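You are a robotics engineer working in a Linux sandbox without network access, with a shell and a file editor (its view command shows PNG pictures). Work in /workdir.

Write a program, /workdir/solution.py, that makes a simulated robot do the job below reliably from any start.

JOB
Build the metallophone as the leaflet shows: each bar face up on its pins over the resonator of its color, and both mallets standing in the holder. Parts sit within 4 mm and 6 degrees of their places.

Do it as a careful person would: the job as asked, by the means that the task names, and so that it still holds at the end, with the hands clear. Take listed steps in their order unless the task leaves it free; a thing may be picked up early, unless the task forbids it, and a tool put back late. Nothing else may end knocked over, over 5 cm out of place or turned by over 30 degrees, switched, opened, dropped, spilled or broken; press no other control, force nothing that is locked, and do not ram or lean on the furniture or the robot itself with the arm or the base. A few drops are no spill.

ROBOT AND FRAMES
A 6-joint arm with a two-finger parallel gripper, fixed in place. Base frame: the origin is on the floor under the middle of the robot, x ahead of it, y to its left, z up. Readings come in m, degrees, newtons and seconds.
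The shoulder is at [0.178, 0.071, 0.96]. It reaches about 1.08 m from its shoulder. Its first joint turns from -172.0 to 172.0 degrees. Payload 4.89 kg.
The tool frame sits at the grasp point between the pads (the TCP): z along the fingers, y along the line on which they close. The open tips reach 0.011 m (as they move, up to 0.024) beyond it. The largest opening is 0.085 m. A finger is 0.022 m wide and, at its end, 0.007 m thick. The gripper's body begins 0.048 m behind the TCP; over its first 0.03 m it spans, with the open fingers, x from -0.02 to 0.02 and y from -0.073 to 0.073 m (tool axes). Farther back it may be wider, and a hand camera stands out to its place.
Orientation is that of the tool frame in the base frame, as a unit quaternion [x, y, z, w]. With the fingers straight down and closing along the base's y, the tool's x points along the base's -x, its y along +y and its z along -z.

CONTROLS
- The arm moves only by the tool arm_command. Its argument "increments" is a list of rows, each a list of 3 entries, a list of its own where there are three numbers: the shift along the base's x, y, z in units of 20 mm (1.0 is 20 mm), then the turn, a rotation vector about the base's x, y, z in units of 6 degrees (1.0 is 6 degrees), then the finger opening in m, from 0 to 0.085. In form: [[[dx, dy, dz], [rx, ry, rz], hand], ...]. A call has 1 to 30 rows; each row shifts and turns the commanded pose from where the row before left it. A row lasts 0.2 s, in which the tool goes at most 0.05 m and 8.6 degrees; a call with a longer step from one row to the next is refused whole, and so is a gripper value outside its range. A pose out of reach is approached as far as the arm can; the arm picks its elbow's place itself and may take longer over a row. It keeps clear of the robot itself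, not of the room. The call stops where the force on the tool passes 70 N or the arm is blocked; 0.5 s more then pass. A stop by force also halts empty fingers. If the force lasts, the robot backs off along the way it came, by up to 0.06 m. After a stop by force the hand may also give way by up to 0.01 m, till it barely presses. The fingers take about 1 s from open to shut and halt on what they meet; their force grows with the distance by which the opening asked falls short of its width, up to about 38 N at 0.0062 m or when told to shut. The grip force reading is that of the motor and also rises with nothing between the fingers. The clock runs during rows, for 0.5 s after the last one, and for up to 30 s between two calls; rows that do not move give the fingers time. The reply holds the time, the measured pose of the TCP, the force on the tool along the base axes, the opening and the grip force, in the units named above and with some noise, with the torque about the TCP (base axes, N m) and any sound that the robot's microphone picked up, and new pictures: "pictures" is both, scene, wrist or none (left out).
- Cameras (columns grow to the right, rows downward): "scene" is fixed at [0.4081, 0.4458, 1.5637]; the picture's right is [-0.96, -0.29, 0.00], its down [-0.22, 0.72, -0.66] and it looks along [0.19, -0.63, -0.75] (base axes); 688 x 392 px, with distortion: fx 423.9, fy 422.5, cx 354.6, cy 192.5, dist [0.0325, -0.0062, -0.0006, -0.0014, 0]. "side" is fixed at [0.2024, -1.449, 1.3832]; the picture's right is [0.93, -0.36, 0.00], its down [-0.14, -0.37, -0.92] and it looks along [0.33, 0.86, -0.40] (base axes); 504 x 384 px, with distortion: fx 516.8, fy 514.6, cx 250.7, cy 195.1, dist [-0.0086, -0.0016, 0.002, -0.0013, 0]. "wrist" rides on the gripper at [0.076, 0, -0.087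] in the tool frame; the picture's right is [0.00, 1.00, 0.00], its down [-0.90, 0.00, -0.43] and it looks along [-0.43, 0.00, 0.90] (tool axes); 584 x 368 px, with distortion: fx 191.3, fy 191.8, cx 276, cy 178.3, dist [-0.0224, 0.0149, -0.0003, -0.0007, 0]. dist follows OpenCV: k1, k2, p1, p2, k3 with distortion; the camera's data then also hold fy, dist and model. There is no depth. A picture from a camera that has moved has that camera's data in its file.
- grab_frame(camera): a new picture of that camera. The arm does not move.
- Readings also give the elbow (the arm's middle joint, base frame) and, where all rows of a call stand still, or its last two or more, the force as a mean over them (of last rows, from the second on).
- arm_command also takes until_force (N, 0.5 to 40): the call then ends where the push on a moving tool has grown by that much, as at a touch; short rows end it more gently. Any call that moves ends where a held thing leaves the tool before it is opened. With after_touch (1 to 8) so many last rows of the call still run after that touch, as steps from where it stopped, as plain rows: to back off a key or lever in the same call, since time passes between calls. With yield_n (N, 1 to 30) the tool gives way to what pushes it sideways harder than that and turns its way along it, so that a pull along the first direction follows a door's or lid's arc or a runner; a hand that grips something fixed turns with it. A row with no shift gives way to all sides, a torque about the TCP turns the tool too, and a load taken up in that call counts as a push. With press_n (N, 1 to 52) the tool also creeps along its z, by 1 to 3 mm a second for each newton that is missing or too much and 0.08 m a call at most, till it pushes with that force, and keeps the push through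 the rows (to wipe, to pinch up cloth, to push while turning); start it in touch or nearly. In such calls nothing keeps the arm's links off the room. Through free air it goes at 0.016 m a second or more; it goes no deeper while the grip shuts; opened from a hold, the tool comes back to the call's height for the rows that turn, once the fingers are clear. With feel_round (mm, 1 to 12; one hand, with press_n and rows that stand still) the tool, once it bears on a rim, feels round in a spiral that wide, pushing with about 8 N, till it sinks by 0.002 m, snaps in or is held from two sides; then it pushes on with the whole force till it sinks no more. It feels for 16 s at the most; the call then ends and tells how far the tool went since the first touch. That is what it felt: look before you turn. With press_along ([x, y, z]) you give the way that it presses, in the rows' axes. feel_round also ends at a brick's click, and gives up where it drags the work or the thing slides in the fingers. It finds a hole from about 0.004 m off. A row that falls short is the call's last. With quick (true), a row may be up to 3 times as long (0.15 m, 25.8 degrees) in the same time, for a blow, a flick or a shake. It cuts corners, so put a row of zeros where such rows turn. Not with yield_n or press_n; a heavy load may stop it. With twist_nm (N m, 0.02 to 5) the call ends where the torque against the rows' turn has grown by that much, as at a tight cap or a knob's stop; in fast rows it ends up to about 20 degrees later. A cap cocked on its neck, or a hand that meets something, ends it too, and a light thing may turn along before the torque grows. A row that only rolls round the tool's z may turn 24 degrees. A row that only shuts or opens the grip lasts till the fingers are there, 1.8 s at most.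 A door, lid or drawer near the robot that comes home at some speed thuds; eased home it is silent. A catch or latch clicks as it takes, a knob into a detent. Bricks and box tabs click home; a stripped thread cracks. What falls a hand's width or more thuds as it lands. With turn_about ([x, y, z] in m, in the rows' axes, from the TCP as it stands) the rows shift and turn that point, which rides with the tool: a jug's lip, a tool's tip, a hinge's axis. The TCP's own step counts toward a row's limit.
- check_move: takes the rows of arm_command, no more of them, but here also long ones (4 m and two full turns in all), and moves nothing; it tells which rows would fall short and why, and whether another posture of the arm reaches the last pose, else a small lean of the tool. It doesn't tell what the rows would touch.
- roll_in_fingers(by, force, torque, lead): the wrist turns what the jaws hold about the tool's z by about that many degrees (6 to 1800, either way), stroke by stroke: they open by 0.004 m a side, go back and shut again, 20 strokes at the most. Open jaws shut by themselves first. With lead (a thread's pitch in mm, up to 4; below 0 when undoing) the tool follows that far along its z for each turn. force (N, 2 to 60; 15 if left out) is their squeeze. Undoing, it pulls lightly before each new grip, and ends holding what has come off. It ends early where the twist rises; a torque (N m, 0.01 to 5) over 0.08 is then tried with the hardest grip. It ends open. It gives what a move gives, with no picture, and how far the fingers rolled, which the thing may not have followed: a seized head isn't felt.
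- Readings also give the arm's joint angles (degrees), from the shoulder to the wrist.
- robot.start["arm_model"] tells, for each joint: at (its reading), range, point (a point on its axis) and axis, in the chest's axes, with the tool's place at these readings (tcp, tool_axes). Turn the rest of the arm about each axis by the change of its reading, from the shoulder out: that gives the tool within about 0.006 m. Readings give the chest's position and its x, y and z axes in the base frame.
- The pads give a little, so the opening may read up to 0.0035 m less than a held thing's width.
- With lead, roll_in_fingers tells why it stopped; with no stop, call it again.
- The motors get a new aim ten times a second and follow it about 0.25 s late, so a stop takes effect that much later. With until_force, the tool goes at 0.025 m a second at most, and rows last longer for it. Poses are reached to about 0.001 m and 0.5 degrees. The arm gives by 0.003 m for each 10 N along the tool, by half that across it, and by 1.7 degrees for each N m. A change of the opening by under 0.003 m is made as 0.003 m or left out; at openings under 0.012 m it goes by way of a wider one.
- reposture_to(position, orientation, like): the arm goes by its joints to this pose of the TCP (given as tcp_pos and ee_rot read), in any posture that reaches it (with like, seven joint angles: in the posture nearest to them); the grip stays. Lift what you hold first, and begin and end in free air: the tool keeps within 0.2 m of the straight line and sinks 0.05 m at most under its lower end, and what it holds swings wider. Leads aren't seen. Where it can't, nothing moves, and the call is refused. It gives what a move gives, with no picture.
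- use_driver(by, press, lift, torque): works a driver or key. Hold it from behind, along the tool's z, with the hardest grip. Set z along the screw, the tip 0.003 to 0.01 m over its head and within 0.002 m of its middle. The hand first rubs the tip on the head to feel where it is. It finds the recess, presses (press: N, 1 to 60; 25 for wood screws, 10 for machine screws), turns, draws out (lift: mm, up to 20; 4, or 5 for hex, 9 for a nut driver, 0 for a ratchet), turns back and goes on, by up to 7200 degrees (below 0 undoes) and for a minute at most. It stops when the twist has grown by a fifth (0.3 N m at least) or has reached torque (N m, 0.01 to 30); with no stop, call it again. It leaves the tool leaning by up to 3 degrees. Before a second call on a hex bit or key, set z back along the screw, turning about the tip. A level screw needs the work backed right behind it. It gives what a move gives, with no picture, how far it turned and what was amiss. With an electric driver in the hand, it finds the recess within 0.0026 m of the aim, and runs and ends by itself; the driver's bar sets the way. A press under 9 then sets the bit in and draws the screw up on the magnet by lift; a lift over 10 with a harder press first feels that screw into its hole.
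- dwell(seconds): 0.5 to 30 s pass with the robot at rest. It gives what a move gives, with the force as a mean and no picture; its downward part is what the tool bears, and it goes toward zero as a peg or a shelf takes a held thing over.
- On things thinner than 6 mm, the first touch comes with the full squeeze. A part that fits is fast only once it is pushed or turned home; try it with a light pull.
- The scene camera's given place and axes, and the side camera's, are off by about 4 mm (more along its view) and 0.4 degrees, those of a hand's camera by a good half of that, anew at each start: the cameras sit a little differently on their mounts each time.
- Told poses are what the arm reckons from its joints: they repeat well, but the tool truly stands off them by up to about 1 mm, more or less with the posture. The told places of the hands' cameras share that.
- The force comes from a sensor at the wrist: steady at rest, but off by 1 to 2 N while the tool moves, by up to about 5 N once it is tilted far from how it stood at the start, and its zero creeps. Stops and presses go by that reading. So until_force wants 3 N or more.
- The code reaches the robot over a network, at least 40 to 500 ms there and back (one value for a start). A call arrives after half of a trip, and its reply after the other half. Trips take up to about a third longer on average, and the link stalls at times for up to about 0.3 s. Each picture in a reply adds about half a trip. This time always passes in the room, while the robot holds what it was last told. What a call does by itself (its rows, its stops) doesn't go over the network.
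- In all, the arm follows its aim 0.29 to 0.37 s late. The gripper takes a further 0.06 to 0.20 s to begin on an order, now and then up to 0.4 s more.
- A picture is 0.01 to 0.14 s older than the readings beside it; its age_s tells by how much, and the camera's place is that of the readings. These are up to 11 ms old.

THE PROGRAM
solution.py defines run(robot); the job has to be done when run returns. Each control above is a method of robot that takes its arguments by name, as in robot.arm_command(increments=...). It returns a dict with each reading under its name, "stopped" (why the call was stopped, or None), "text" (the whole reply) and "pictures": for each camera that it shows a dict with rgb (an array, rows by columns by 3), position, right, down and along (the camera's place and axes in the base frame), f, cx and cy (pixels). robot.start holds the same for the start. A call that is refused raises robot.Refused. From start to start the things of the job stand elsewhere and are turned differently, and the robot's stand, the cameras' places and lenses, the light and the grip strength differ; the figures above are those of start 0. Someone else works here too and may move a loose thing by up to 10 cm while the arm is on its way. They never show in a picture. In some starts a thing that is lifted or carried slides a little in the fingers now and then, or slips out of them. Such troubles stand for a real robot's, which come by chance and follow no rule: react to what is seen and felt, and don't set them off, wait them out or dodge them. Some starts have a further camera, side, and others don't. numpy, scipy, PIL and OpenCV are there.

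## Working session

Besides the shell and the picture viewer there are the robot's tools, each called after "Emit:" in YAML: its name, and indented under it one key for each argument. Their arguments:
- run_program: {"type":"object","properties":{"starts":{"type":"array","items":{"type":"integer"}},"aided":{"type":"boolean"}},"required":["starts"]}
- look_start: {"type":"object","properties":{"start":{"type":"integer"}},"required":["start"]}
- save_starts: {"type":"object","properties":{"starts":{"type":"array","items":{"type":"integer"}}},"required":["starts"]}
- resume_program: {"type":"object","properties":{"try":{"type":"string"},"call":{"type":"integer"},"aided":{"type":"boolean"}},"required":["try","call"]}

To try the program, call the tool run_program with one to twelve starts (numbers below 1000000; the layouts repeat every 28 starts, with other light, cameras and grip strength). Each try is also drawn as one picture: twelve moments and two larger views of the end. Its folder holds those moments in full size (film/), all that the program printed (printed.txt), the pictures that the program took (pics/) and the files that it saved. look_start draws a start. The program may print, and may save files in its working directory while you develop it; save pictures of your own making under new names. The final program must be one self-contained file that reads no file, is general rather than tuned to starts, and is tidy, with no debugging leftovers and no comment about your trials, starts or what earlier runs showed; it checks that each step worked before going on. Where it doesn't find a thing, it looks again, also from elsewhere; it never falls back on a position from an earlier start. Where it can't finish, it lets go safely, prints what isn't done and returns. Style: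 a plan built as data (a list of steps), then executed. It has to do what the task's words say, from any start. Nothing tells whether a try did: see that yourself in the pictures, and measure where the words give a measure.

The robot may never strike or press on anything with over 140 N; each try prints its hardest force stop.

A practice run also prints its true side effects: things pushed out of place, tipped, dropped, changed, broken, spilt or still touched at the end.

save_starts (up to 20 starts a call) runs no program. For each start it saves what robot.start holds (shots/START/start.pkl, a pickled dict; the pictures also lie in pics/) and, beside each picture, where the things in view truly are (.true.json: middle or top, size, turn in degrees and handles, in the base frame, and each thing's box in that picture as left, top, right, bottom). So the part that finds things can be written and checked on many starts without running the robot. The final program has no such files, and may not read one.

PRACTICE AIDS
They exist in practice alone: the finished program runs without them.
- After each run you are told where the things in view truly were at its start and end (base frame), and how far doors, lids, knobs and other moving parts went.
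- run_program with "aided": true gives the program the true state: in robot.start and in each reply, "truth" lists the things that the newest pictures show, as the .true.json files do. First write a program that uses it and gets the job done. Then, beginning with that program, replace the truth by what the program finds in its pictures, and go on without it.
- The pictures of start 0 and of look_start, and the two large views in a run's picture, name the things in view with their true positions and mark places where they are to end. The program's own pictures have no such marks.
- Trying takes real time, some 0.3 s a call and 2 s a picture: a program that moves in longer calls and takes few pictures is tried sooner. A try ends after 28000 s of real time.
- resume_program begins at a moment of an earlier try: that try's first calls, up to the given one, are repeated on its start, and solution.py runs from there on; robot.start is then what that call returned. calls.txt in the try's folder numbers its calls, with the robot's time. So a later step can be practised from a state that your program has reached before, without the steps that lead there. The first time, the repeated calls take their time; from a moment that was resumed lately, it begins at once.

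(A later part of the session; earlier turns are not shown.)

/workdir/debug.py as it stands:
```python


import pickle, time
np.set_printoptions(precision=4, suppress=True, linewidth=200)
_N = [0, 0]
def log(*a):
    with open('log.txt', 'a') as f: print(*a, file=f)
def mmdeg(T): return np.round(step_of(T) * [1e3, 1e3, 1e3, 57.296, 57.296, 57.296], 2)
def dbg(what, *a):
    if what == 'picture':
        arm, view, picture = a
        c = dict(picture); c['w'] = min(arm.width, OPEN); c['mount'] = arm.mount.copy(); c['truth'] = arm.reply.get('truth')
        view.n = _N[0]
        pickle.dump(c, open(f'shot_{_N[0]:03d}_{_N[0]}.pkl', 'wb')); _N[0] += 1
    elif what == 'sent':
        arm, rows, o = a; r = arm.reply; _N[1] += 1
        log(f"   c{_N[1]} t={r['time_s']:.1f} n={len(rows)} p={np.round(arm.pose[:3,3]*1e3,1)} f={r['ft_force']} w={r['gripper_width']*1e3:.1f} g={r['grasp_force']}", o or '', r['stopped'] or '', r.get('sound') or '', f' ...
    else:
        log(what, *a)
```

```bash
cd /workdir && ls && wc -l src/*.py && cat build.sh show.sh dev.py ed.py
```

```text
__pycache__
base.py
build.sh
calib.py
debug.py
dev.py
ed.py
lib.py
oracle.py
pics
runs
shots
show.sh
solution.py
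src
start0
up.py
v
   82 src/a_head.py
  128 src/b_shapes.py
   88 src/b_things.py
   95 src/c_0hand.py
  124 src/c_parts.py
  228 src/d_vision.py
  150 src/e_find.py
   87 src/f_arm.py
  151 src/g_bench.py
  136 src/h_plan.py
  273 src/i_job.py
 1542 total
#!/bin/bash
# build.sh [final] : concatenates src/*.py into solution.py; dev builds keep '#dbg' lines and append debug.py (+ $TAIL)
cd /workdir
if [ "$1" = final ]; then cat src/*.py | grep -v '#dbg$' > solution.py
else cat src/*.py debug.py $TAIL > solution.py; fi
python -m py_compile solution.py && wc -l solution.py
#!/bin/bash
# show.sh run [pattern] : compact log
grep -E "${2:-^(STEP|carry|measure|watch|insert|verify|TROUBLE|check|inspect|calib)}" /workdir/runs/$1/log.txt | cut -c1-${W:-170}
import glob,pickle,numpy as np,cv2,re
from lib import *
def dbg(*a): pass
for f in sorted(glob.glob('src/*.py')):
    exec(compile(open(f).read(),f,'exec'))
np.set_printoptions(precision=4,suppress=True,linewidth=160)
def shots(run): return {re.sub(r'.*shot_\d+_|\.pkl','',f):pickle.load(open(f,'rb')) for f in sorted(glob.glob(f'runs/{run}/shot_*.pkl'))}
def draw(view,bodies,others=None,s=2,crop=None,mask=True):
    im=view.rgb.copy()
    if mask: im[view.free==0]=im[view.free==0]*.6+[0,0,90]
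    im=big(im.clip(0,255).astype(np.uint8),s)
    for b in bodies:
        if b.pose is None: continue
        e=visible_edges(view,b,others if others is not None else bodies)
        for u,v in view.project(apply(b.pose,e.places)):
            cv2.circle(im,(int(((u+.5)*s-.5)*8),int(((v+.5)*s-.5)*8)),int(4*s*.9),(0,255,255),-1,cv2.LINE_AA,3)
    if crop: x0,y0,x1,y1=[int(c*s) for c in crop]; im=im[y0:y1,x0:x1]
    return im
def mmdeg(T): return np.round(step_of(T) * [1e3, 1e3, 1e3, 57.296, 57.296, 57.296], 2)
def nominal(F,n):
    parts=[*map(Tube,range(8)),Rail(1),Rail(-1),*map(Bar,range(8)),Mallet(1),Mallet(-1)]
    b=Bench(parts); b.frame.pose=pose(F); b.level=F[2]
    for p in parts[:n]: p.pose=b.seat_of(p); p.seated=True
    return b
def shot(run,n):
    c=pickle.load(open(f'runs/{run}/shot_{n:03d}_{n}.pkl','rb')); v=View(c,c['mount'],c['w']); v.tool=v.told@inverse(HAND_CAMERA); return v
def sub(f,a,b,n=1):
    f='/workdir/'+f
    s=open(f).read(); assert a in s,(f,a); open(f,'w').write(s.replace(a,b,n))
def between(f,a,b,new):
    f='/workdir/'+f
    s=open(f).read(); i=s.index(a); j=s.index(b,i) if b else len(s); open(f,'w').write(s[:i]+new+s[j:])
```

```bash
cd /workdir && cat src/a_head.py src/b_shapes.py src/b_things.py src/c_0hand.py
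```

```text
"""Build the metallophone: resonators, pin rails, tone bars and mallets, in the leaflet's order.

Every part has a small 3D model. Parts are found by searching the pictures for their outlines and
colours, and measured by fitting the model's edges to the hand camera's pictures. Grasps are chosen
with a model of the arm and the hand, so that they reach and stay clear at both ends of a carry.
Lengths are in metres and angles in degrees unless a name says otherwise.
"""
from collections import namedtuple
from functools import cached_property, partial
from itertools import product

import cv2
import numpy as np
from scipy.spatial.transform import Rotation

MM = 0.001
X, Y, Z = np.eye(3)


# ---------------------------------------------------------------- poses

def unit(v):
    return v / np.maximum(np.linalg.norm(v, axis=-1, keepdims=True), 1e-12)


def turn(axis, degrees):
    return Rotation.from_rotvec(np.radians(degrees)[..., None] * axis).as_matrix()


def rotvec(rotation):
    return Rotation.from_matrix(rotation).as_rotvec(degrees=True)


def pose(position=(0, 0, 0), rotation=np.eye(3)):
    """A 4 x 4 pose, or a stack of them."""
    position, rotation = np.asarray(position, float), np.asarray(rotation, float)
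    out = np.zeros(np.broadcast_shapes(position.shape[:-1], rotation.shape[:-2]) + (4, 4))
    out[..., :3, :3], out[..., :3, 3], out[..., 3, 3] = rotation, position, 1
    return out


def inverse(T):
    back = np.swapaxes(T[..., :3, :3], -1, -2)
    return pose(-(back @ T[..., :3, 3:])[..., 0], back)


def apply(T, points):
    return np.asarray(points, float) @ np.swapaxes(T[..., :3, :3], -1, -2) + T[..., None, :3, 3]


def shifted(T, by):
    return pose(T[..., :3, 3] + by, T[..., :3, :3])


def nudge(step):
    """The pose of a small step: a shift in metres, then a rotation vector in radians."""
    return pose(step[..., :3], Rotation.from_rotvec(step[..., 3:]).as_matrix())


def step_of(T):
    return np.r_[T[:3, 3], Rotation.from_matrix(T[:3, :3]).as_rotvec()]


def axes_from(z, x):
    """The rotation with this z axis and with its x axis as near to x as can be."""
    z = unit(np.asarray(z, float))
    y = unit(np.cross(z, x))
    return np.stack(np.broadcast_arrays(np.cross(y, z), y, z), -1)


def sin(degrees):
    return np.sin(np.radians(degrees))


def cos(degrees):
    return np.cos(np.radians(degrees))


def angle(a, b):
    return np.degrees(np.arccos(np.clip(np.sum(unit(a) * unit(b), -1), -1, 1)))


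# ---------------------------------------------------------------- models of the things

Outline = namedtuple('Outline', 'places tangents outs tones weights')


class Shape:
    """Solids (boxes, and rods along z), with the edges and colours that a picture shows of them.

    It is built in millimetres. An edge has a tone: -1 where the feature is darker than what
    surrounds it, +1 where it is lighter, 0 for either.
    """

    def __init__(self):
        self.boxes, self.rods, self.colours = np.zeros((0, 6)), np.zeros((0, 5)), {}
        self.edges, self.flanks = np.zeros((0, 14)), np.zeros((0, 9))

    def _edge(self, places, tangents, outs, faces, tone, weight):
        columns = np.broadcast_arrays(places * MM, tangents, outs, faces)
        self.edges = np.r_[self.edges, np.hstack(columns + (np.tile([tone, weight], (len(places), 1)),))]

    def _flank(self, middle, axis, radius, tone):
        self.flanks = np.r_[self.flanks, [[*np.multiply(middle, MM), *axis, side * radius * MM, tone, 1] for side in (-1, 1)]]

    def line(self, a, b, faces=(Z, Z), weight=1.0):
        a, b = np.array(a, float), np.array(b, float)
        count = max(2, round(np.linalg.norm(b - a) / 4))
        self._edge(a + np.outer((np.arange(count) + 0.5) / count, b - a), unit(b - a), *faces, 0, weight)

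    def circle(self, centre, radius, face=Z, tone=0):
        count = 12 if radius < 7 else 28
        outs = turn(Z, 360 * (np.arange(count) + 0.5) / count) @ X
        self._edge(centre + radius * outs, np.cross(Z, outs), outs, face, tone, 1)

    def box(self, xs, ys, zs, weight=1.0):
        low, high = np.array([sorted(xs), sorted(ys), sorted(zs)], float).T
        self.boxes = np.r_[self.boxes, [np.r_[low + high, high - low] * MM / 2]]
        for corner, axis in product(product((0, 1), repeat=3), range(3)):
            if weight and not corner[axis] and high[axis] - low[axis] > 4:
                a, faces = np.where(corner, high, low), np.delete(np.diag(2.0 * np.array(corner) - 1), axis, 0)
                self.line(a, np.where(np.arange(3) == axis, high, a), faces, weight)

    def rod(self, x, y, zs, radius, tone=0):
        self.rods = np.r_[self.rods, [np.array([x, y, np.mean(zs), radius, np.ptp(zs) / 2]) * MM]]
        count = max(3, round(np.ptp(zs) / 3))
        for z in min(zs) + np.ptp(zs) * (np.arange(count) + 0.5) / count:
            self._flank((x, y, z), Z, radius, tone)

    def ball(self, z, radius):
        self.rods = np.r_[self.rods, [np.array([0, 0, z, 0.9 * radius, 0.8 * radius]) * MM]]
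        for axis in product((-1, 0, 1), (-1, 0, 1), (0.2, 1.2)):
            self._flank((0, 0, z), unit(np.array(axis)), radius, -1)

    def paint(self, colour, xs, ys, zs):
        self.colours[colour] = np.array(list(product(xs, ys, zs))) * MM

    def outline(self, eye, stride=1):
        """The edge points for an eye at this place, or for each of several; those turned away weigh nothing."""
        eye, edges, flanks = eye[..., None, :], self.edges[::stride], self.flanks[::stride]
        sight = eye - edges[:, :3]
        facing = np.maximum(np.sum(sight * edges[:, 6:9], -1), np.sum(sight * edges[:, 9:12], -1)) > 0
        fixed = [np.broadcast_to(edges[:, k:k + 3], sight.shape) for k in (0, 3, 6)]
        axes, radii = flanks[:, 3:6], flanks[:, 6:7]
        across = np.cross(axes, eye - flanks[:, :3])
        share = np.minimum(np.abs(radii) / np.maximum(np.linalg.norm(across, axis=-1, keepdims=True), 1e-9), 0.999)
        outs = share * np.cross(unit(across), axes) + np.sign(radii) * np.sqrt(1 - share ** 2) * unit(across)
        rounded = [flanks[:, :3] + np.abs(radii) * outs, np.broadcast_to(axes, outs.shape), outs]
        return Outline(*(np.concatenate(pair, -2) for pair in zip(fixed, rounded)), np.r_[edges[:, 12], flanks[:, 7]],
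                       np.concatenate([facing * edges[:, 13], np.ones(outs.shape[:-1])], -1))

    def hides(self, eye, points, skin):
        """Which points lie behind the solids, taken as thinner by skin, for an eye at this place."""
        rays = points - eye
        rays[np.abs(rays) < 1e-9] = 1e-9
        hidden = np.zeros(len(points), bool)
        for box in self.boxes:
            a, b = (box[:3] - box[3:] + skin - eye) / rays, (box[:3] + box[3:] - skin - eye) / rays
            enter, leave = np.minimum(a, b).max(1), np.maximum(a, b).min(1)
            hidden |= (enter < leave) & (enter < 1) & (leave > 0)
        flat = np.sum(rays[:, :2] ** 2, 1)
        for x, y, z, radius, half in self.rods:
            offset = eye[:2] - (x, y)
            middle = -(rays[:, :2] @ offset) / flat
            square = middle ** 2 - (offset @ offset - (radius - skin) ** 2) / flat
            span = np.sqrt(np.maximum(square, 0))
            a, b = (z - half + skin - eye[2]) / rays[:, 2], (z + half - skin - eye[2]) / rays[:, 2]
            enter, leave = np.maximum(middle - span, np.minimum(a, b)), np.minimum(middle + span, np.maximum(a, b))
            hidden |= (square > 0) & (enter < leave) & (enter < 1) & (leave > 0)
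        return hidden

    def distance(self, points):
        """How far the points are from the solids; below zero inside them."""
        overs = [np.abs(points - box[:3]) - box[3:] for box in self.boxes]
        for x, y, z, radius, half in self.rods:
            overs.append(np.stack([np.hypot(points[..., 0] - x, points[..., 1] - y) - radius,
                                   np.abs(points[..., 2] - z) - half], -1))
        return np.min([np.linalg.norm(np.maximum(over, 0), axis=-1) + np.minimum(over.max(-1), 0)
                       for over in overs], 0)

    @cached_property
    def bounds(self):
        """The middle and the half sizes of the box around all solids."""
        middles = np.r_[self.boxes[:, :3], self.rods[:, :3]]
        halves = np.r_[self.boxes[:, 3:], self.rods[:, [3, 3, 4]]]
        low, high = (middles - halves).min(0), (middles + halves).max(0)
        return (low + high) / 2, (high - low) / 2

    @cached_property
    def skin(self):
        """Points spread over the solids' surfaces."""
        rings = turn(Z, np.arange(0, 360, 45)) @ X
        found = [self.edges[::3, :3]]
        for x, y, z, radius, half in self.rods:
            found += [(x, y, z + level) + radius * rings for level in np.linspace(-half, half, 2 + int(half / 0.008))]
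        return np.concatenate(found)

    @cached_property
    def core(self):
        """Points spread through the solids."""
        middle, half = self.bounds
        points = middle + half * np.random.default_rng(0).uniform(-1, 1, (4000, 3))
        return points[self.distance(points) < -0.5 * MM][:60]

    def surface(self, random, count):
        """Random points on and in the solids."""
        points = self.bounds[0] + self.bounds[1] * random.uniform(-1, 1, (count, 3))
        return points[self.distance(points) < 0][:int(count * min(1, self.bounds[1].max() / 0.2) ** 3)]


class Body:
    """A shape at a pose, which is None until it has been found."""

    stances = [np.eye(3)]  # the ways it lies on a flat top, with its length along x
    repeats = ()  # shifts along its x axis that leave it looking much the same

    def __init__(self, name, shape, at=None):
        self.name, self.shape, self.pose = name, shape, at

    @property
    def middle(self):
        return apply(self.pose, [self.shape.bounds[0]])[0]

    def distance(self, points, limit=0.03):
        """How far the points are from this body, up to the limit."""
        local, (middle, half) = apply(inverse(self.pose), points), self.shape.bounds
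        near = np.all(np.abs(local - middle) < half + np.asarray(limit)[..., None], -1)
        found = np.full(near.shape, np.inf)
        if near.any():
            found[near] = self.shape.distance(local[near])
        return np.minimum(found, limit)

    def hides(self, eye, points, skin):
        back = inverse(self.pose)
        local, eye = apply(back, points), apply(back, [eye])[0]
        middle, half = self.shape.bounds
        near = np.linalg.norm(np.cross(unit(local - eye), middle - eye), axis=1) < np.linalg.norm(half)
        hidden = np.zeros(len(points), bool)
        if near.any():
            hidden[near] = self.shape.hides(eye, local[near], skin)
        return hidden


# The kit, in millimetres. The frame's origin is on the mat under the middle of its row of holes,
# and its y axis points to its wide end.
NOTES = [('red', 'low C', 0), ('orange', 'D', 2), ('yellow', 'E', 4), ('green', 'F', 5),
         ('blue', 'G', 7), ('purple', 'A', 9), ('pink', 'B', 11), ('white', 'high C', 12)]
HOLE_ROW = 140 - 40.0 * np.arange(8)
FRAME_TOP, HOLDER_TOP, HOLDER_FLOOR, MAT_THICKNESS = 76, 54, 8, 9
PEG_Y, PEG_HEIGHT, RAIL_SLANT = 171, 12, 0.0588
COLLAR, FOOT, RAIL_TOP, FELT_TOP, PIN_TOP, BAR_THICKNESS = 12, 3.5, 14, 17, 33, 8
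MALLET_X, MALLET_Y = 24, -200


def rail_x(y):
    """How far the rails run from the frame's middle line."""
    return 46.25 + RAIL_SLANT * y


class Frame(Body):
    stances = [turn(Z, 90)]

    def __init__(self):
        shape = Shape()
        shape.box((-26, 26), (-161, 161), (FRAME_TOP - 10, FRAME_TOP), 0.5)
        shape.box((-76, 76), (161, 181), (0, FRAME_TOP), 0.5)
        shape.box((-55.5, 55.5), (-161, -181), (0, FRAME_TOP), 0.5)
        shape.box((-42, 42), (-181, -218), (0, HOLDER_TOP), 0.5)
        for side in (-1, 1):
            shape.box((side * 34, side * 44), (-161, 161), (6, 16), 0)
            shape.circle((side * MALLET_X, MALLET_Y, HOLDER_TOP), 4.4, tone=-1)
            for y in (PEG_Y, -PEG_Y):
                shape.rod(side * rail_x(y), y, (FRAME_TOP, FRAME_TOP + PEG_HEIGHT - 1), 3, 1)
        for y in HOLE_ROW:
            shape.circle((0, y, FRAME_TOP), 13.6)
        shape.paint('walnut', (-20, 20), np.linspace(-200, 170, 12), [FRAME_TOP - 7])
        super().__init__('frame', shape)


class Mat(Body):
    def __init__(self):
        shape = Shape()
        shape.box((-439.5, 439.5), (-168, 168), (-MAT_THICKNESS, 0))
        shape.paint('grey', np.linspace(-425, 425, 7), (-155, 155), [0])
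        super().__init__('mat', shape)


class Leaflet(Body):
    stances = [turn(X, 60)]

    def __init__(self):
        shape = Shape()
        shape.box((-210, 210), (0, 297), (-3, 0))
        shape.box((-209, 209), (1, 296), (-60, -1), 0)
        shape.paint('white', np.linspace(-203, 203, 5), (6, 100, 200, 291), [0])
        super().__init__('leaflet', shape)


# ---------------------------------------------------------------- model of the robot

OPEN = 0.085
HAND_CAMERA = pose((0.0756, 0, -0.0866), axes_from((-0.431, 0, 0.9024), Y))
SHOULDER = np.array([0.06, 0, 0.96])
SIDE_STEP, WRIST_LINK, TOOL_LINK, LONGEST_SPAN = 0.134, 0.1, 0.242, 0.808

Posture = namedtuple('Posture', 'wrist across out forearm span roll lean')


def fingertip(opening):
    """How far the fingertips reach beyond the TCP at this opening."""
    return np.sqrt(0.0575 ** 2 - (opening / 2 - 0.0057) ** 2) - 0.033


def hand_links(opening):
    """One finger's links as (y, z) of both ends, half their thickness, and half their width along x."""
    pad, tip = opening / 2, fingertip(opening)
    knuckle, heel = (pad + 0.0075, tip - 0.0445), (pad + 0.0255, tip - 0.051)
    crank = (0.055 + 0.007 * opening / OPEN, -0.0635 - 0.0235 * opening / OPEN)
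    return [((pad + 0.0037, tip - 0.0037), (pad + 0.0037, tip - 0.036), 0.0037, 0.011),
            ((pad + 0.008, tip - 0.041), heel, 0.007, 0.0135),
            (knuckle, (0.0132, -0.0775), 0.007, 0.0195),
            (heel, crank, 0.007, 0.0135),
            (crank, (0.0306, -0.0835), 0.007, 0.0135)]


def hand_blocks(opening):
    """Corners of the blocks that make up the hand, in the tool's frame."""
    blocks = [np.array(list(product((-0.02, 0.02), (-0.03, 0.03), (-0.063, -0.08)))),
              np.array(list(product((-0.032, 0.032), (-0.042, 0.042), (-0.074, -0.09))))]
    for (a, b, thick, wide), side in product(hand_links(opening), (-1, 1)):
        along = unit(np.subtract(b, a)) * thick
        across = np.array([along[1], -along[0]])
        ends = [end + sign * across for end in (a - along, b + along) for sign in (-1, 1)]
        blocks.append(np.array([(x, side * y, z) for y, z in ends for x in (-wide, wide)]))
    return blocks


def hand_balls(opening):
    """The hand as balls (x, y, z, radius) in the tool's frame, the bulky parts with room to spare."""
    balls = [(0, 0, -0.1, 0.046), (0, 0, -0.135, 0.052), (0, 0, -0.18, 0.055), (0, 0, -TOOL_LINK, 0.065),
             (0.081, 0, -0.098, 0.027), (0.055, 0, -0.125, 0.025), (-0.05, 0, -0.125, 0.027)]
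    links = hand_links(opening)
    for side in (-1, 1):
        balls += [(x, side * (opening / 2 + y), fingertip(opening), 0) for x in (-0.011, 0, 0.011) for y in (0, 0.007)]
        for index, (a, b, thick, wide) in enumerate(links):
            spare = 2 * MM if index else 0
            balls += [(x, side * y, z, thick + spare) for y, z in np.linspace(a, b, (5, 2, 3, 3, 2)[index])
                      for x in np.linspace(thick - wide, wide - thick, 2 if index else 3)]
    return np.array(balls)


def posture(tools):
    """Where the arm's wrist stands for these tool poses, how far the arm is stretched and its last joints turned."""
    x, z = tools[..., :3, 0], tools[..., :3, 2]
    wrist = tools[..., :3, 3] - TOOL_LINK * z
    ahead, left, _ = np.moveaxis(wrist - SHOULDER, -1, 0)
    heading = np.arctan2(left, ahead) - np.arcsin(SIDE_STEP / np.maximum(np.hypot(ahead, left), SIDE_STEP))
    across = np.stack([-np.sin(heading), np.cos(heading), 0 * heading], -1)
    out = unit(np.cross(z, across))
    forearm = wrist - WRIST_LINK * out - SIDE_STEP * across
    roll = np.degrees(np.arctan2(np.sum(np.cross(x, out) * z, -1), -np.sum(x * out, -1)))
    return Posture(wrist, across, out, forearm, np.linalg.norm(forearm - SHOULDER, axis=-1), roll, np.abs(angle(z, across) - 90))


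def strain(tools):
    """How awkward these tool poses are for the arm; infinite where it cannot take them."""
    arm, tilt = posture(tools), angle(tools[..., :3, 2], -Z)
    able = (arm.span < LONGEST_SPAN) & (arm.span > 0.2) & (np.abs(arm.roll) < 168) & (arm.lean < 62) & (tilt < 93)
    return np.where(able, (np.maximum(arm.span - 0.76, 0) / 0.04) ** 2 + 0.5 * (arm.roll / 170) ** 4 + (tilt / 45) ** 2, np.inf)


def robot_balls(tools, opening):
    """The middles and radii of balls that cover the hand and the wrist."""
    hand, arm = hand_balls(opening), posture(tools)
    joints = [arm.wrist - WRIST_LINK * arm.out, arm.forearm + SIDE_STEP / 2 * arm.across, arm.forearm]
    return np.concatenate([apply(tools, hand[:, :3]), np.stack(joints, -2)], -2), np.r_[hand[:, 3], 0.065, 0.065, 0.07]


def sweep(start, end, stride, degrees=7.5):
    """Tool poses on the straight way from start to end, with the last joint turning evenly inside its range."""
    rolls = posture(np.array([start, end])).roll
    count = int(max(np.linalg.norm(end[:3, 3] - start[:3, 3]) / stride, 1e-3) + 0.999)
    while True:
        share = np.linspace(0, 1, count + 1)[:, None]
        places, z = (start[:3, k] + share * (end[:3, k] - start[:3, k]) for k in (3, 2))
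        out = posture(pose(places, axes_from(z, X + Y))).out
        way = pose(places, axes_from(z, -out) @ turn(Z, np.interp(share[:, 0], (0, 1), rolls)))
        widest = np.linalg.norm(rotvec(way[1:, :3, :3] @ np.swapaxes(way[:-1, :3, :3], 1, 2)), axis=1).max()
        if widest <= degrees:
            return way[1:]
        count = int(count * widest / degrees) + 1
```

```bash
cd /workdir && cat src/c_parts.py src/d_vision.py
```

```text
# ---------------------------------------------------------------- the parts and the ways to hold them

# tools: tool poses in the part's frame that hold it alike, given its symmetry. A grip that is not
# final serves only to set the part down in a better way.
Grip = namedtuple('Grip', 'tools width cost final')
AWKWARD = 2.0  # grips that cost this much are considered only where the others fail
DOWN = np.diag([-1.0, 1.0, -1.0])


def tilted(degrees):
    """The tool pointing down and leaning about its closing line; above zero its camera is the lower side."""
    return turn(Y, -degrees) @ DOWN


def grip(point, rotation, width, bite, turns, cost=0.0, final=True):
    """A grip of this width whose fingertips reach by bite beyond a point of the part (all in mm)."""
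    tool = pose(np.multiply(point, MM) - rotation[:, 2] * (fingertip(width * MM) - bite * MM), rotation)
    return Grip(pose(rotation=turn(Z, np.arange(turns) * 360 / turns)) @ tool, width * MM, cost, final)


class Part(Body):
    """A loose part. Its seat is its place in the frame's axes, and it starts to engage at entry above that.

    keys are the points that engage. It may be let go up to longest_drop above its seat. rests are the ways to set it down on the mat.
    """

    longest_drop, rests, seated = 3 * MM, [np.eye(3)], False

    def __init__(self, name, shape, seat, entry, grips, keys):
        super().__init__(name, shape)
        self.seat, self.entry, self.grips, self.keys = seat, entry * MM, grips, np.array(keys) * MM


class Tube(Part):
    """A resonator along z, with its origin in the middle of its mouth."""

    def __init__(self, index):
        colour, _, semitone = NOTES[index]
        shape, length = Shape(), 81.9 / 2 ** (semitone / 12) - 3
        shape.rod(0, 0, (-COLLAR, 0), 16)
        shape.rod(0, 0, (FOOT - length, -COLLAR), 12.8)
        shape.rod(0, 0, (-length, FOOT - length), 11)
        shape.circle((0, 0, 0), 16)
        shape.circle((0, 0, 0), 10, tone=-1)
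        shape.circle((0, 0, -COLLAR), 16, -Z)
        shape.circle((0, 0, FOOT - length), 12.8, -Z)
        shape.paint(colour, (-8.5, 8.5), (-8.5, 8.5), (-1, -COLLAR, 6 - length))
        grips = [grip((0, 0, -COLLAR / 2), tilted(tilt), 32, 4 + abs(tilt) / 20, 24, 0.4 * (tilt < 0))
                 for tilt in range(-60, 76, 5)]
        grips += [grip((0, 0, z), tilted(side * tilt), 32, 4, 24, AWKWARD + abs(z + 6) / 10, final=tilt < 75)
                  for z in (-1, -6, -11, -16) for side in (-1, 1) for tilt in range(30, 141, 10) if z > -tilt / 4]
        super().__init__(f'{colour} resonator', shape, pose((0, HOLE_ROW[index] * MM, (FRAME_TOP + COLLAR) * MM)),
                         length - COLLAR, grips, [(0, 0, -length)])
        self.longest_drop = min(self.entry - 10 * MM, 20 * MM)
        self.rests = [np.eye(3), turn(Y, 90 - np.degrees(np.arctan(3.2 / (length - COLLAR - FOOT))))]
        self.stances = [np.eye(3), turn(X, 180), turn(Y, 90)]


class Rail(Part):
    """A pin rail along x, with its origin in the middle of its underside."""

    stances, repeats = [np.eye(3), turn(X, 90)], (-0.08, -0.04, 0.04, 0.08)
    PINS = HOLE_ROW * np.hypot(1, RAIL_SLANT)

    def __init__(self, side):
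        shape = Shape()
        shape.box((-182, 182), (-8, 8), (0, RAIL_TOP))
        shape.box((-157.5, 157.5), (-5.5, 5.5), (RAIL_TOP, FELT_TOP), 0.5)
        for end in (-1, 1):
            shape.circle((end * 171.3, 0, RAIL_TOP), 3.4, tone=-1)
        for x in self.PINS:
            shape.rod(x, 0, (FELT_TOP, PIN_TOP - 0.5), 1.9, -1)
        shape.paint('maple', np.linspace(-178, 178, 8), (-7, 7), [3])
        shape.paint('black', self.PINS, [0], [26])
        grips = [grip((x, 0, 3 + 11 * sin(abs(tilt))), tilted(tilt), 16, 0, 2, abs(x) / 30)
                 for x in (0, -20, 20, -40, 40) for tilt in (0, -12, 12)]
        grips += [grip((x, side * (11 * cos(tilt) - 6), z), turn(X, -side * tilt) @ turn(Z, yaw) @ DOWN, 3.8, 0, 2,
                       AWKWARD + (z - 23) / 3, final=False)  # by a pin, to right a rail that lies on its side
                  for x in self.PINS[3:5] for side in (-1, 1) for yaw in (-90, 90) for tilt in (45, 55, 65) for z in (23, 26, 29)]
        seat = pose((side * rail_x(0) * MM, 0, FRAME_TOP * MM), axes_from(Z, (side * RAIL_SLANT, 1, 0)))
        super().__init__(f'{"far" if side > 0 else "near"} pin rail', shape, seat, PEG_HEIGHT, grips,
                         [(-171.3, 0, 0), (171.3, 0, 0)])


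class Bar(Part):
    """A tone bar along x, with its origin in the middle of its face."""

    def __init__(self, index):
        colour, note, semitone = NOTES[index]
        shape, half = Shape(), 99.5 / 2 ** (semitone / 24)
        shape.box((-half, half), (-13, 13), (-BAR_THICKNESS, 0))
        for end in (-1, 1):
            shape.circle((end * rail_x(HOLE_ROW[index]), 0, 0), 2.7, tone=-1)
            shape.line((end * 22, -13, 0), (end * 22, 13, 0))
        shape.paint(colour, (-18, -14, 14, 18), (-8, 8), [0])
        grips = [grip((x, 0, 11 * sin(abs(tilt)) - depth), tilted(tilt), 26, 0, 2, abs(x) / 12 + (BAR_THICKNESS - depth) / 3)
                 for x in (0, -12, 12) for tilt in (0, -12, 12) for depth in (BAR_THICKNESS, 5.5)]
        grips += [grip((x, 0, -4), turn(X, roll) @ DOWN, 26, 13 * sin(abs(roll)) - 4 * cos(roll) + bite, 2,
                       AWKWARD + 5 - bite + abs(x) / 20, final=False)  # by its edges, for a bar that leans sideways
                  for x in (0, -20, 20) for roll in (-45, -35, -25, 25, 35, 45) for bite in (3, 5)]
        seat = pose((0, HOLE_ROW[index] * MM, (FRAME_TOP + FELT_TOP + BAR_THICKNESS) * MM))
        super().__init__(f'{note} bar', shape, seat, PIN_TOP - FELT_TOP, grips,
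                         [(end * rail_x(HOLE_ROW[index]), 0, -BAR_THICKNESS) for end in (-1, 1)])


class Mallet(Part):
    """A mallet along z, with its origin at the end of its handle."""

    stances, rests, longest_drop = [turn(Y, 90)], [turn(Y, 87.9)], 25 * MM

    def __init__(self, side):
        shape = Shape()
        shape.rod(0, 0, (0, 179), 3.6, 1)
        shape.ball(189, 10.5)
        shape.circle((0, 0, 0), 3.6, -Z, 1)
        shape.paint('maple', [0], [0], np.linspace(4, 172, 12))
        shape.paint('black', (-4, 4), (-4, 4), (185, 193))
        grips = [grip((0, 0, z), tilted(tilt), 7.2, (depth - 11 * cos(tilt)) / sin(tilt), 24, abs(z - 90) / 60 + cost)
                 for z in (70, 90, 110) for tilt in range(50, 91, 5) for depth, cost in ((9, 0), (6, 0.7), (4, AWKWARD))]
        super().__init__(f'{"far" if side > 0 else "near"} mallet', shape,
                         pose(np.array([side * MALLET_X, MALLET_Y, HOLDER_FLOOR]) * MM), HOLDER_TOP - HOLDER_FLOOR,
                         grips, [(0, 0, 0)])


# ---------------------------------------------------------------- pictures and edge fitting

# name: (hue, its tolerance, range of saturation, range of value)
COLOURS = {'red': (5, 9, (0.42, 2), (0.12, 2)), 'orange': (23, 9, (0.52, 2), (0.2, 2)),
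           'yellow': (48, 13, (0.45, 2), (0.2, 2)), 'green': (109, 25, (0.22, 2), (0.06, 2)),
           'blue': (217, 20, (0.25, 2), (0.08, 2)), 'purple': (288, 28, (0.18, 2), (0.06, 2)),
           'pink': (338, 18, (0.14, 0.58), (0.2, 2)), 'white': (0, 999, (-1, 0.2), (0.5, 2)),
           'maple': (38, 22, (0.15, 0.7), (0.25, 2)), 'walnut': (24, 11, (0.2, 0.75), (0.1, 0.85)),
           'black': (0, 999, (-1, 2), (-1, 0.33)), 'grey': (0, 999, (-1, 0.3), (0.15, 0.75))}


def blot(mask, pixels):
    hull = cv2.convexHull(np.round(pixels).astype(np.int32))
    cv2.fillConvexPoly(mask, hull, 0)
    cv2.polylines(mask, [hull], True, 0, 4)


class View:
    """A picture with its camera. For the hand's camera, mount is how far it sits off its told place."""

    def __init__(self, picture, mount=None, opening=None):
        self.rgb = np.asarray(picture['rgb'], np.float32)
        axes = np.array([picture['right'], picture['down'], picture['along']], float).T
        self.told = pose(picture['position'], Rotation.from_matrix(axes).as_matrix())
        self.focal = np.array([picture['f'], picture.get('fy', picture['f'])])
        self.centre = np.array([picture['cx'], picture['cy']])
        self.dist = np.array(picture.get('dist', np.zeros(5)), float)
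        self.mount, self.slack = mount, np.eye(4)
        self.clear = np.zeros(self.rgb.shape[:2], np.uint8)
        self.clear[3:-3, 3:-3] = 1
        for corners in [] if opening is None else hand_blocks(opening):
            local = apply(inverse(HAND_CAMERA @ self.mount), corners)
            blot(self.clear, local[:, :2] / np.maximum(local[:, 2:], 5 * MM) * self.focal + self.centre)
        self.free = self.clear

    def leave_out(self, bodies):
        """From now on, ignore what these bodies cover as well as what the hand covers."""
        self.free = self.clear.copy()
        for body in bodies:
            pixels = self.project(apply(body.pose, body.shape.skin))
            if self.shows(pixels).any():
                blot(self.free, pixels[np.abs(pixels - self.centre).max(1) < 450])

    @property
    def pose(self):
        return self.told @ self.slack if self.mount is None else self.told @ self.slack @ self.mount

    def project(self, points):
        """Pixels of these points; far outside the picture for those that the lens cannot see."""
        T = self.pose
        local = (points - T[:3, 3]) @ T[:3, :3]
        depth = np.maximum(local[..., 2], 1e-4)
        x, y = np.clip(local[..., 0] / depth, -9, 9), np.clip(local[..., 1] / depth, -9, 9)
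        k1, k2, p1, p2, k3 = self.dist
        square = x * x + y * y
        bounded = np.minimum(square, 4)
        gain = 1 + bounded * (k1 + bounded * (k2 + bounded * k3))
        u = x * gain + 2 * p1 * x * y + p2 * (square + 2 * x * x)
        v = y * gain + 2 * p2 * x * y + p1 * (square + 2 * y * y)
        return np.where(local[..., 2:] > 1e-3, np.stack([u, v], -1) * self.focal + self.centre, -999.0)

    def cells(self, pixels):
        height, width = self.free.shape
        return np.clip(pixels[..., 1] + 0.5, 0, height - 1).astype(int), np.clip(pixels[..., 0] + 0.5, 0, width - 1).astype(int)

    def shows(self, pixels):
        return self.free[self.cells(pixels)] > 0

    @cached_property
    def likeness(self):
        """For each named colour, how well each pixel matches it, with the picture's greys made neutral."""
        pixels = self.rgb[self.clear > 0] + 1
        top = pixels.max(1)
        greys = np.r_[pixels[(pixels.min(1) > 0.7 * top) & (top > 50) & (top < 235)], np.ones((99, 3))]
        cast = np.median(greys / greys.mean(1, keepdims=True), 0)
        hue, saturation, value = cv2.split(cv2.cvtColor((self.rgb / cast / 255).astype(np.float32), cv2.COLOR_RGB2HSV))

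        def within(amount, low, high):
            return np.clip(np.minimum(amount - low, high - amount) / 0.12 + 0.5, 0, 1)

        glare = 0.3 * (self.rgb.max(2) > 250)
        return {name: np.maximum(np.exp(-(((hue - middle + 180) % 360 - 180) / width) ** 4)
                                 * within(saturation, *saturations) * within(value, *values), glare).astype(np.float16)
                for name, (middle, width, saturations, values) in COLOURS.items()}

    @cached_property
    def edge_gaps(self):
        """For eight directions, how many pixels it is to the nearest edge that runs that way."""
        smooth = cv2.GaussianBlur(self.rgb, (0, 0), 0.7)
        du, dv = cv2.Sobel(smooth, cv2.CV_32F, 1, 0), cv2.Sobel(smooth, cv2.CV_32F, 0, 1)
        edges = cv2.Canny(du.astype(np.int16), dv.astype(np.int16), 25, 50, L2gradient=True) * self.clear > 0
        doubled = np.arctan2(-2 * np.sum(du * dv, 2), np.sum(dv * dv - du * du, 2))
        return np.array([cv2.distanceTransform(np.uint8(~edges | (np.cos(doubled - k * np.pi / 4) < 0.75)), cv2.DIST_L2, 3)
                         for k in range(8)])

    @cached_property
    def segments(self):
        """The straight edges in the picture, each as the rays to its two ends in the camera's axes."""
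        channels = np.clip(self.rgb[..., ::2], 0, 255).astype(np.uint8)
        found = [cv2.createLineSegmentDetector().detect(channel)[0] for channel in cv2.split(channels)]
        ends = np.concatenate([lines for lines in found if lines is not None] + [np.zeros((1, 1, 4))]).reshape(-1, 2, 2)
        lens = np.array([[self.focal[0], 0, self.centre[0]], [0, self.focal[1], self.centre[1]], [0, 0, 1]])
        flat = cv2.undistortPoints(ends.reshape(-1, 1, 2), lens, self.dist).reshape(-1, 2, 2)
        return np.dstack([flat, np.ones((len(flat), 2))])[np.linalg.norm(ends[:, 0] - ends[:, 1], axis=1) > 18]


def sample(image, pixels):
    """The image's values at these pixels, interpolated."""
    flat = pixels.reshape(-1, 2).astype(np.float32)
    padded = np.pad(flat, ((0, -len(flat) % 256 + 256), (0, 0))).reshape(-1, 256, 2)
    values = cv2.remap(image, padded, None, cv2.INTER_LINEAR, borderMode=cv2.BORDER_REPLICATE)
    return values.reshape(-1, *image.shape[2:])[:len(flat)].reshape(pixels.shape[:-1] + image.shape[2:])


def in_sight(view, body, points, others):
    """Which of these points of the body the view shows, with none of the others in front of them."""
    seen = view.shows(view.project(points))
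    for other in others:
        if seen.any() and other is not body and other.pose is not None:
            seen[seen] = ~other.hides(view.pose[:3, 3], points[seen], 0.3 * MM)
    return seen


def visible_edges(view, body, others):
    """The body's edge points that this view shows, in the body's own frame."""
    eye = apply(inverse(body.pose), [view.pose[:3, 3]])[0]
    edges = body.shape.outline(eye)
    seen = (edges.weights > 0) & in_sight(view, body, apply(body.pose, edges.places), others)
    seen[seen] = ~body.shape.hides(eye, edges.places[seen], 0.15 * MM)
    return Outline(*(column[seen] for column in edges))


Match = namedtuple('Match', 'points normals targets weights found')


def match_edges(view, body, others, reach):
    """For each visible edge point, the picture's edge that lies across it within about reach pixels."""
    edges = visible_edges(view, body, others)
    points = apply(body.pose, edges.places)
    pixels = view.project(points)
    along = view.project(points + 1e-4 * edges.tangents @ body.pose[:3, :3].T) - pixels
    outward = view.project(points + 1e-4 * edges.outs @ body.pose[:3, :3].T) - pixels
    spread = np.linalg.norm(along, axis=1) * 1e4 * np.linalg.norm(points - view.pose[:3, 3], axis=1) / view.focal[0]
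    along = unit(along)
    normals = along[:, ::-1] * [1, -1]
    normals *= np.where(np.sum(normals * outward, 1) < 0, -1, 1)[:, None]

    steps = np.arange(-np.ceil(2 * reach) - 3, np.ceil(2 * reach) + 4) / 2
    line = pixels[:, None] + steps[:, None] * normals[:, None]
    profile = sum(sample(view.rgb, line + side * along[:, None]) for side in (-0.8, 0, 0.8)) / 3
    change = profile[:, 3:] + profile[:, 2:-1] - profile[:, 1:-2] - profile[:, :-3]
    steps, light = (steps[1:-2] + steps[2:-1]) / 2, change.mean(2)
    strength = np.sqrt(light ** 2 + 2 * np.sum((change - light[..., None]) ** 2, 2)) / 2
    strength *= np.where(light * edges.tones[:, None] > 0, 0.15, 1)

    before, here, after = strength[:, :-2], strength[:, 1:-1], strength[:, 2:]
    merit = np.sqrt(here) * np.exp(-(steps[1:-1] / reach) ** 2) * ((here >= before) & (here > after))
    pick = (np.arange(len(points)), merit.argmax(1))
    before, here, after = before[pick], here[pick], after[pick]
    offset = steps[1:-1][pick[1]] + 0.25 * np.clip((after - before) / np.maximum(2 * here - before - after, 1e-6), -1, 1)
    found = np.clip((here - 2.5) / 7, 0, 1) * (merit[pick] > 0)
    return Match(edges.places, normals, pixels + offset[:, None] * normals, edges.weights * np.minimum(spread, 1), found)


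def misfit(view, body, match):
    """How many pixels the matched points lie off their edges."""
    return np.sum((view.project(apply(body.pose, match.points)) - match.targets) * match.normals, 1)


def agreement(body, views, others):
    """The share of the body's visible outline that the pictures confirm, and how many points that is of."""
    good = total = 0.0
    for view in views:
        match = match_edges(view, body, others, 2.0)
        ranges = np.linalg.norm(apply(body.pose, match.points) - view.pose[:3, 3], axis=1)
        weights = match.weights * np.minimum(view.focal[0] * 1.3 * MM / ranges, 1) ** 2
        good += np.sum(weights * match.found * np.exp(-(misfit(view, body, match) / 1.1) ** 2))
        total += weights.sum()
    return good / max(total, 1e-6), total


def spreads(shift, degrees):
    return np.r_[np.broadcast_to(shift, 3) * MM, np.radians(np.broadcast_to(degrees, 3))]


def fit(bodies, views, others, reaches, slack=None, mount=None, pivots=None):
    """Move bodies until their edges lie on those of the pictures.

    bodies maps each body to how far it may be off, along and about its own axes or those of its pivot.
    With slack, each camera may be off by that much, too; with mount, so may the hand camera's seat,
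    in all views alike.
    """
    movers = [(body, 'pose', (pivots or {}).get(body, np.eye(4))) for body in bodies]
    movers += [(view, 'slack', np.eye(4)) for view in views if slack is not None]
    starts = [getattr(thing, name) @ pivot for thing, name, pivot in movers]
    priors = list(bodies.values()) + [slack] * (len(movers) - len(bodies)) + ([] if mount is None else [mount])
    stiffness = 1 / np.concatenate(priors) ** 2
    for reach in reaches:
        matches = [(i, body, j, view, match_edges(view, body, others, reach))
                   for (i, body), (j, view) in product(enumerate(bodies), enumerate(views))]
        for width in (1.0 * reach, 0.6 * reach, 0.4 * reach):
            moved = [step_of(inverse(start) @ getattr(thing, name) @ pivot)
                     for (thing, name, pivot), start in zip(movers, starts)]
            moved += [] if mount is None else [step_of(views[0].mount)]
            hessian, pull = np.diag(stiffness), -stiffness * np.concatenate(moved)
            for i, body, j, view, match in matches:
                if not len(match.points):
                    continue
                points = apply(body.pose, match.points)
                pixels = view.project(points + 1e-5 * np.r_[np.zeros((1, 3)), np.eye(3)][:, None])
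                error = np.sum((pixels[0] - match.targets) * match.normals, 1)
                slope = np.sum((pixels[1:] - pixels[0]) * match.normals, 2).T * 1e5
                frames = [(i, body.pose @ movers[i][2], 1)]
                frames += [] if slack is None else [(len(bodies) + j, view.told @ view.slack, -1)]
                frames += [] if mount is None else [(len(movers), view.pose, -1)]
                rows = np.hstack([sign * np.c_[slope @ T[:3, :3], np.cross(points - T[:3, 3], slope) @ T[:3, :3]]
                                  for _, T, sign in frames])
                index = np.concatenate([6 * k + np.arange(6) for k, _, _ in frames])
                weight = match.weights * match.found / (1 + (error / width) ** 2) ** 2
                hessian[np.ix_(index, index)] += rows.T @ (rows * weight[:, None])
                pull[index] -= rows.T @ (weight * error)
            steps = np.linalg.solve(hessian, pull).reshape(-1, 6)
            for (thing, name, pivot), step in zip(movers, steps):
                setattr(thing, name, getattr(thing, name) @ pivot @ nudge(step) @ inverse(pivot))
            if mount is not None:
                views[0].mount[:] = views[0].mount @ nudge(steps[-1])
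```

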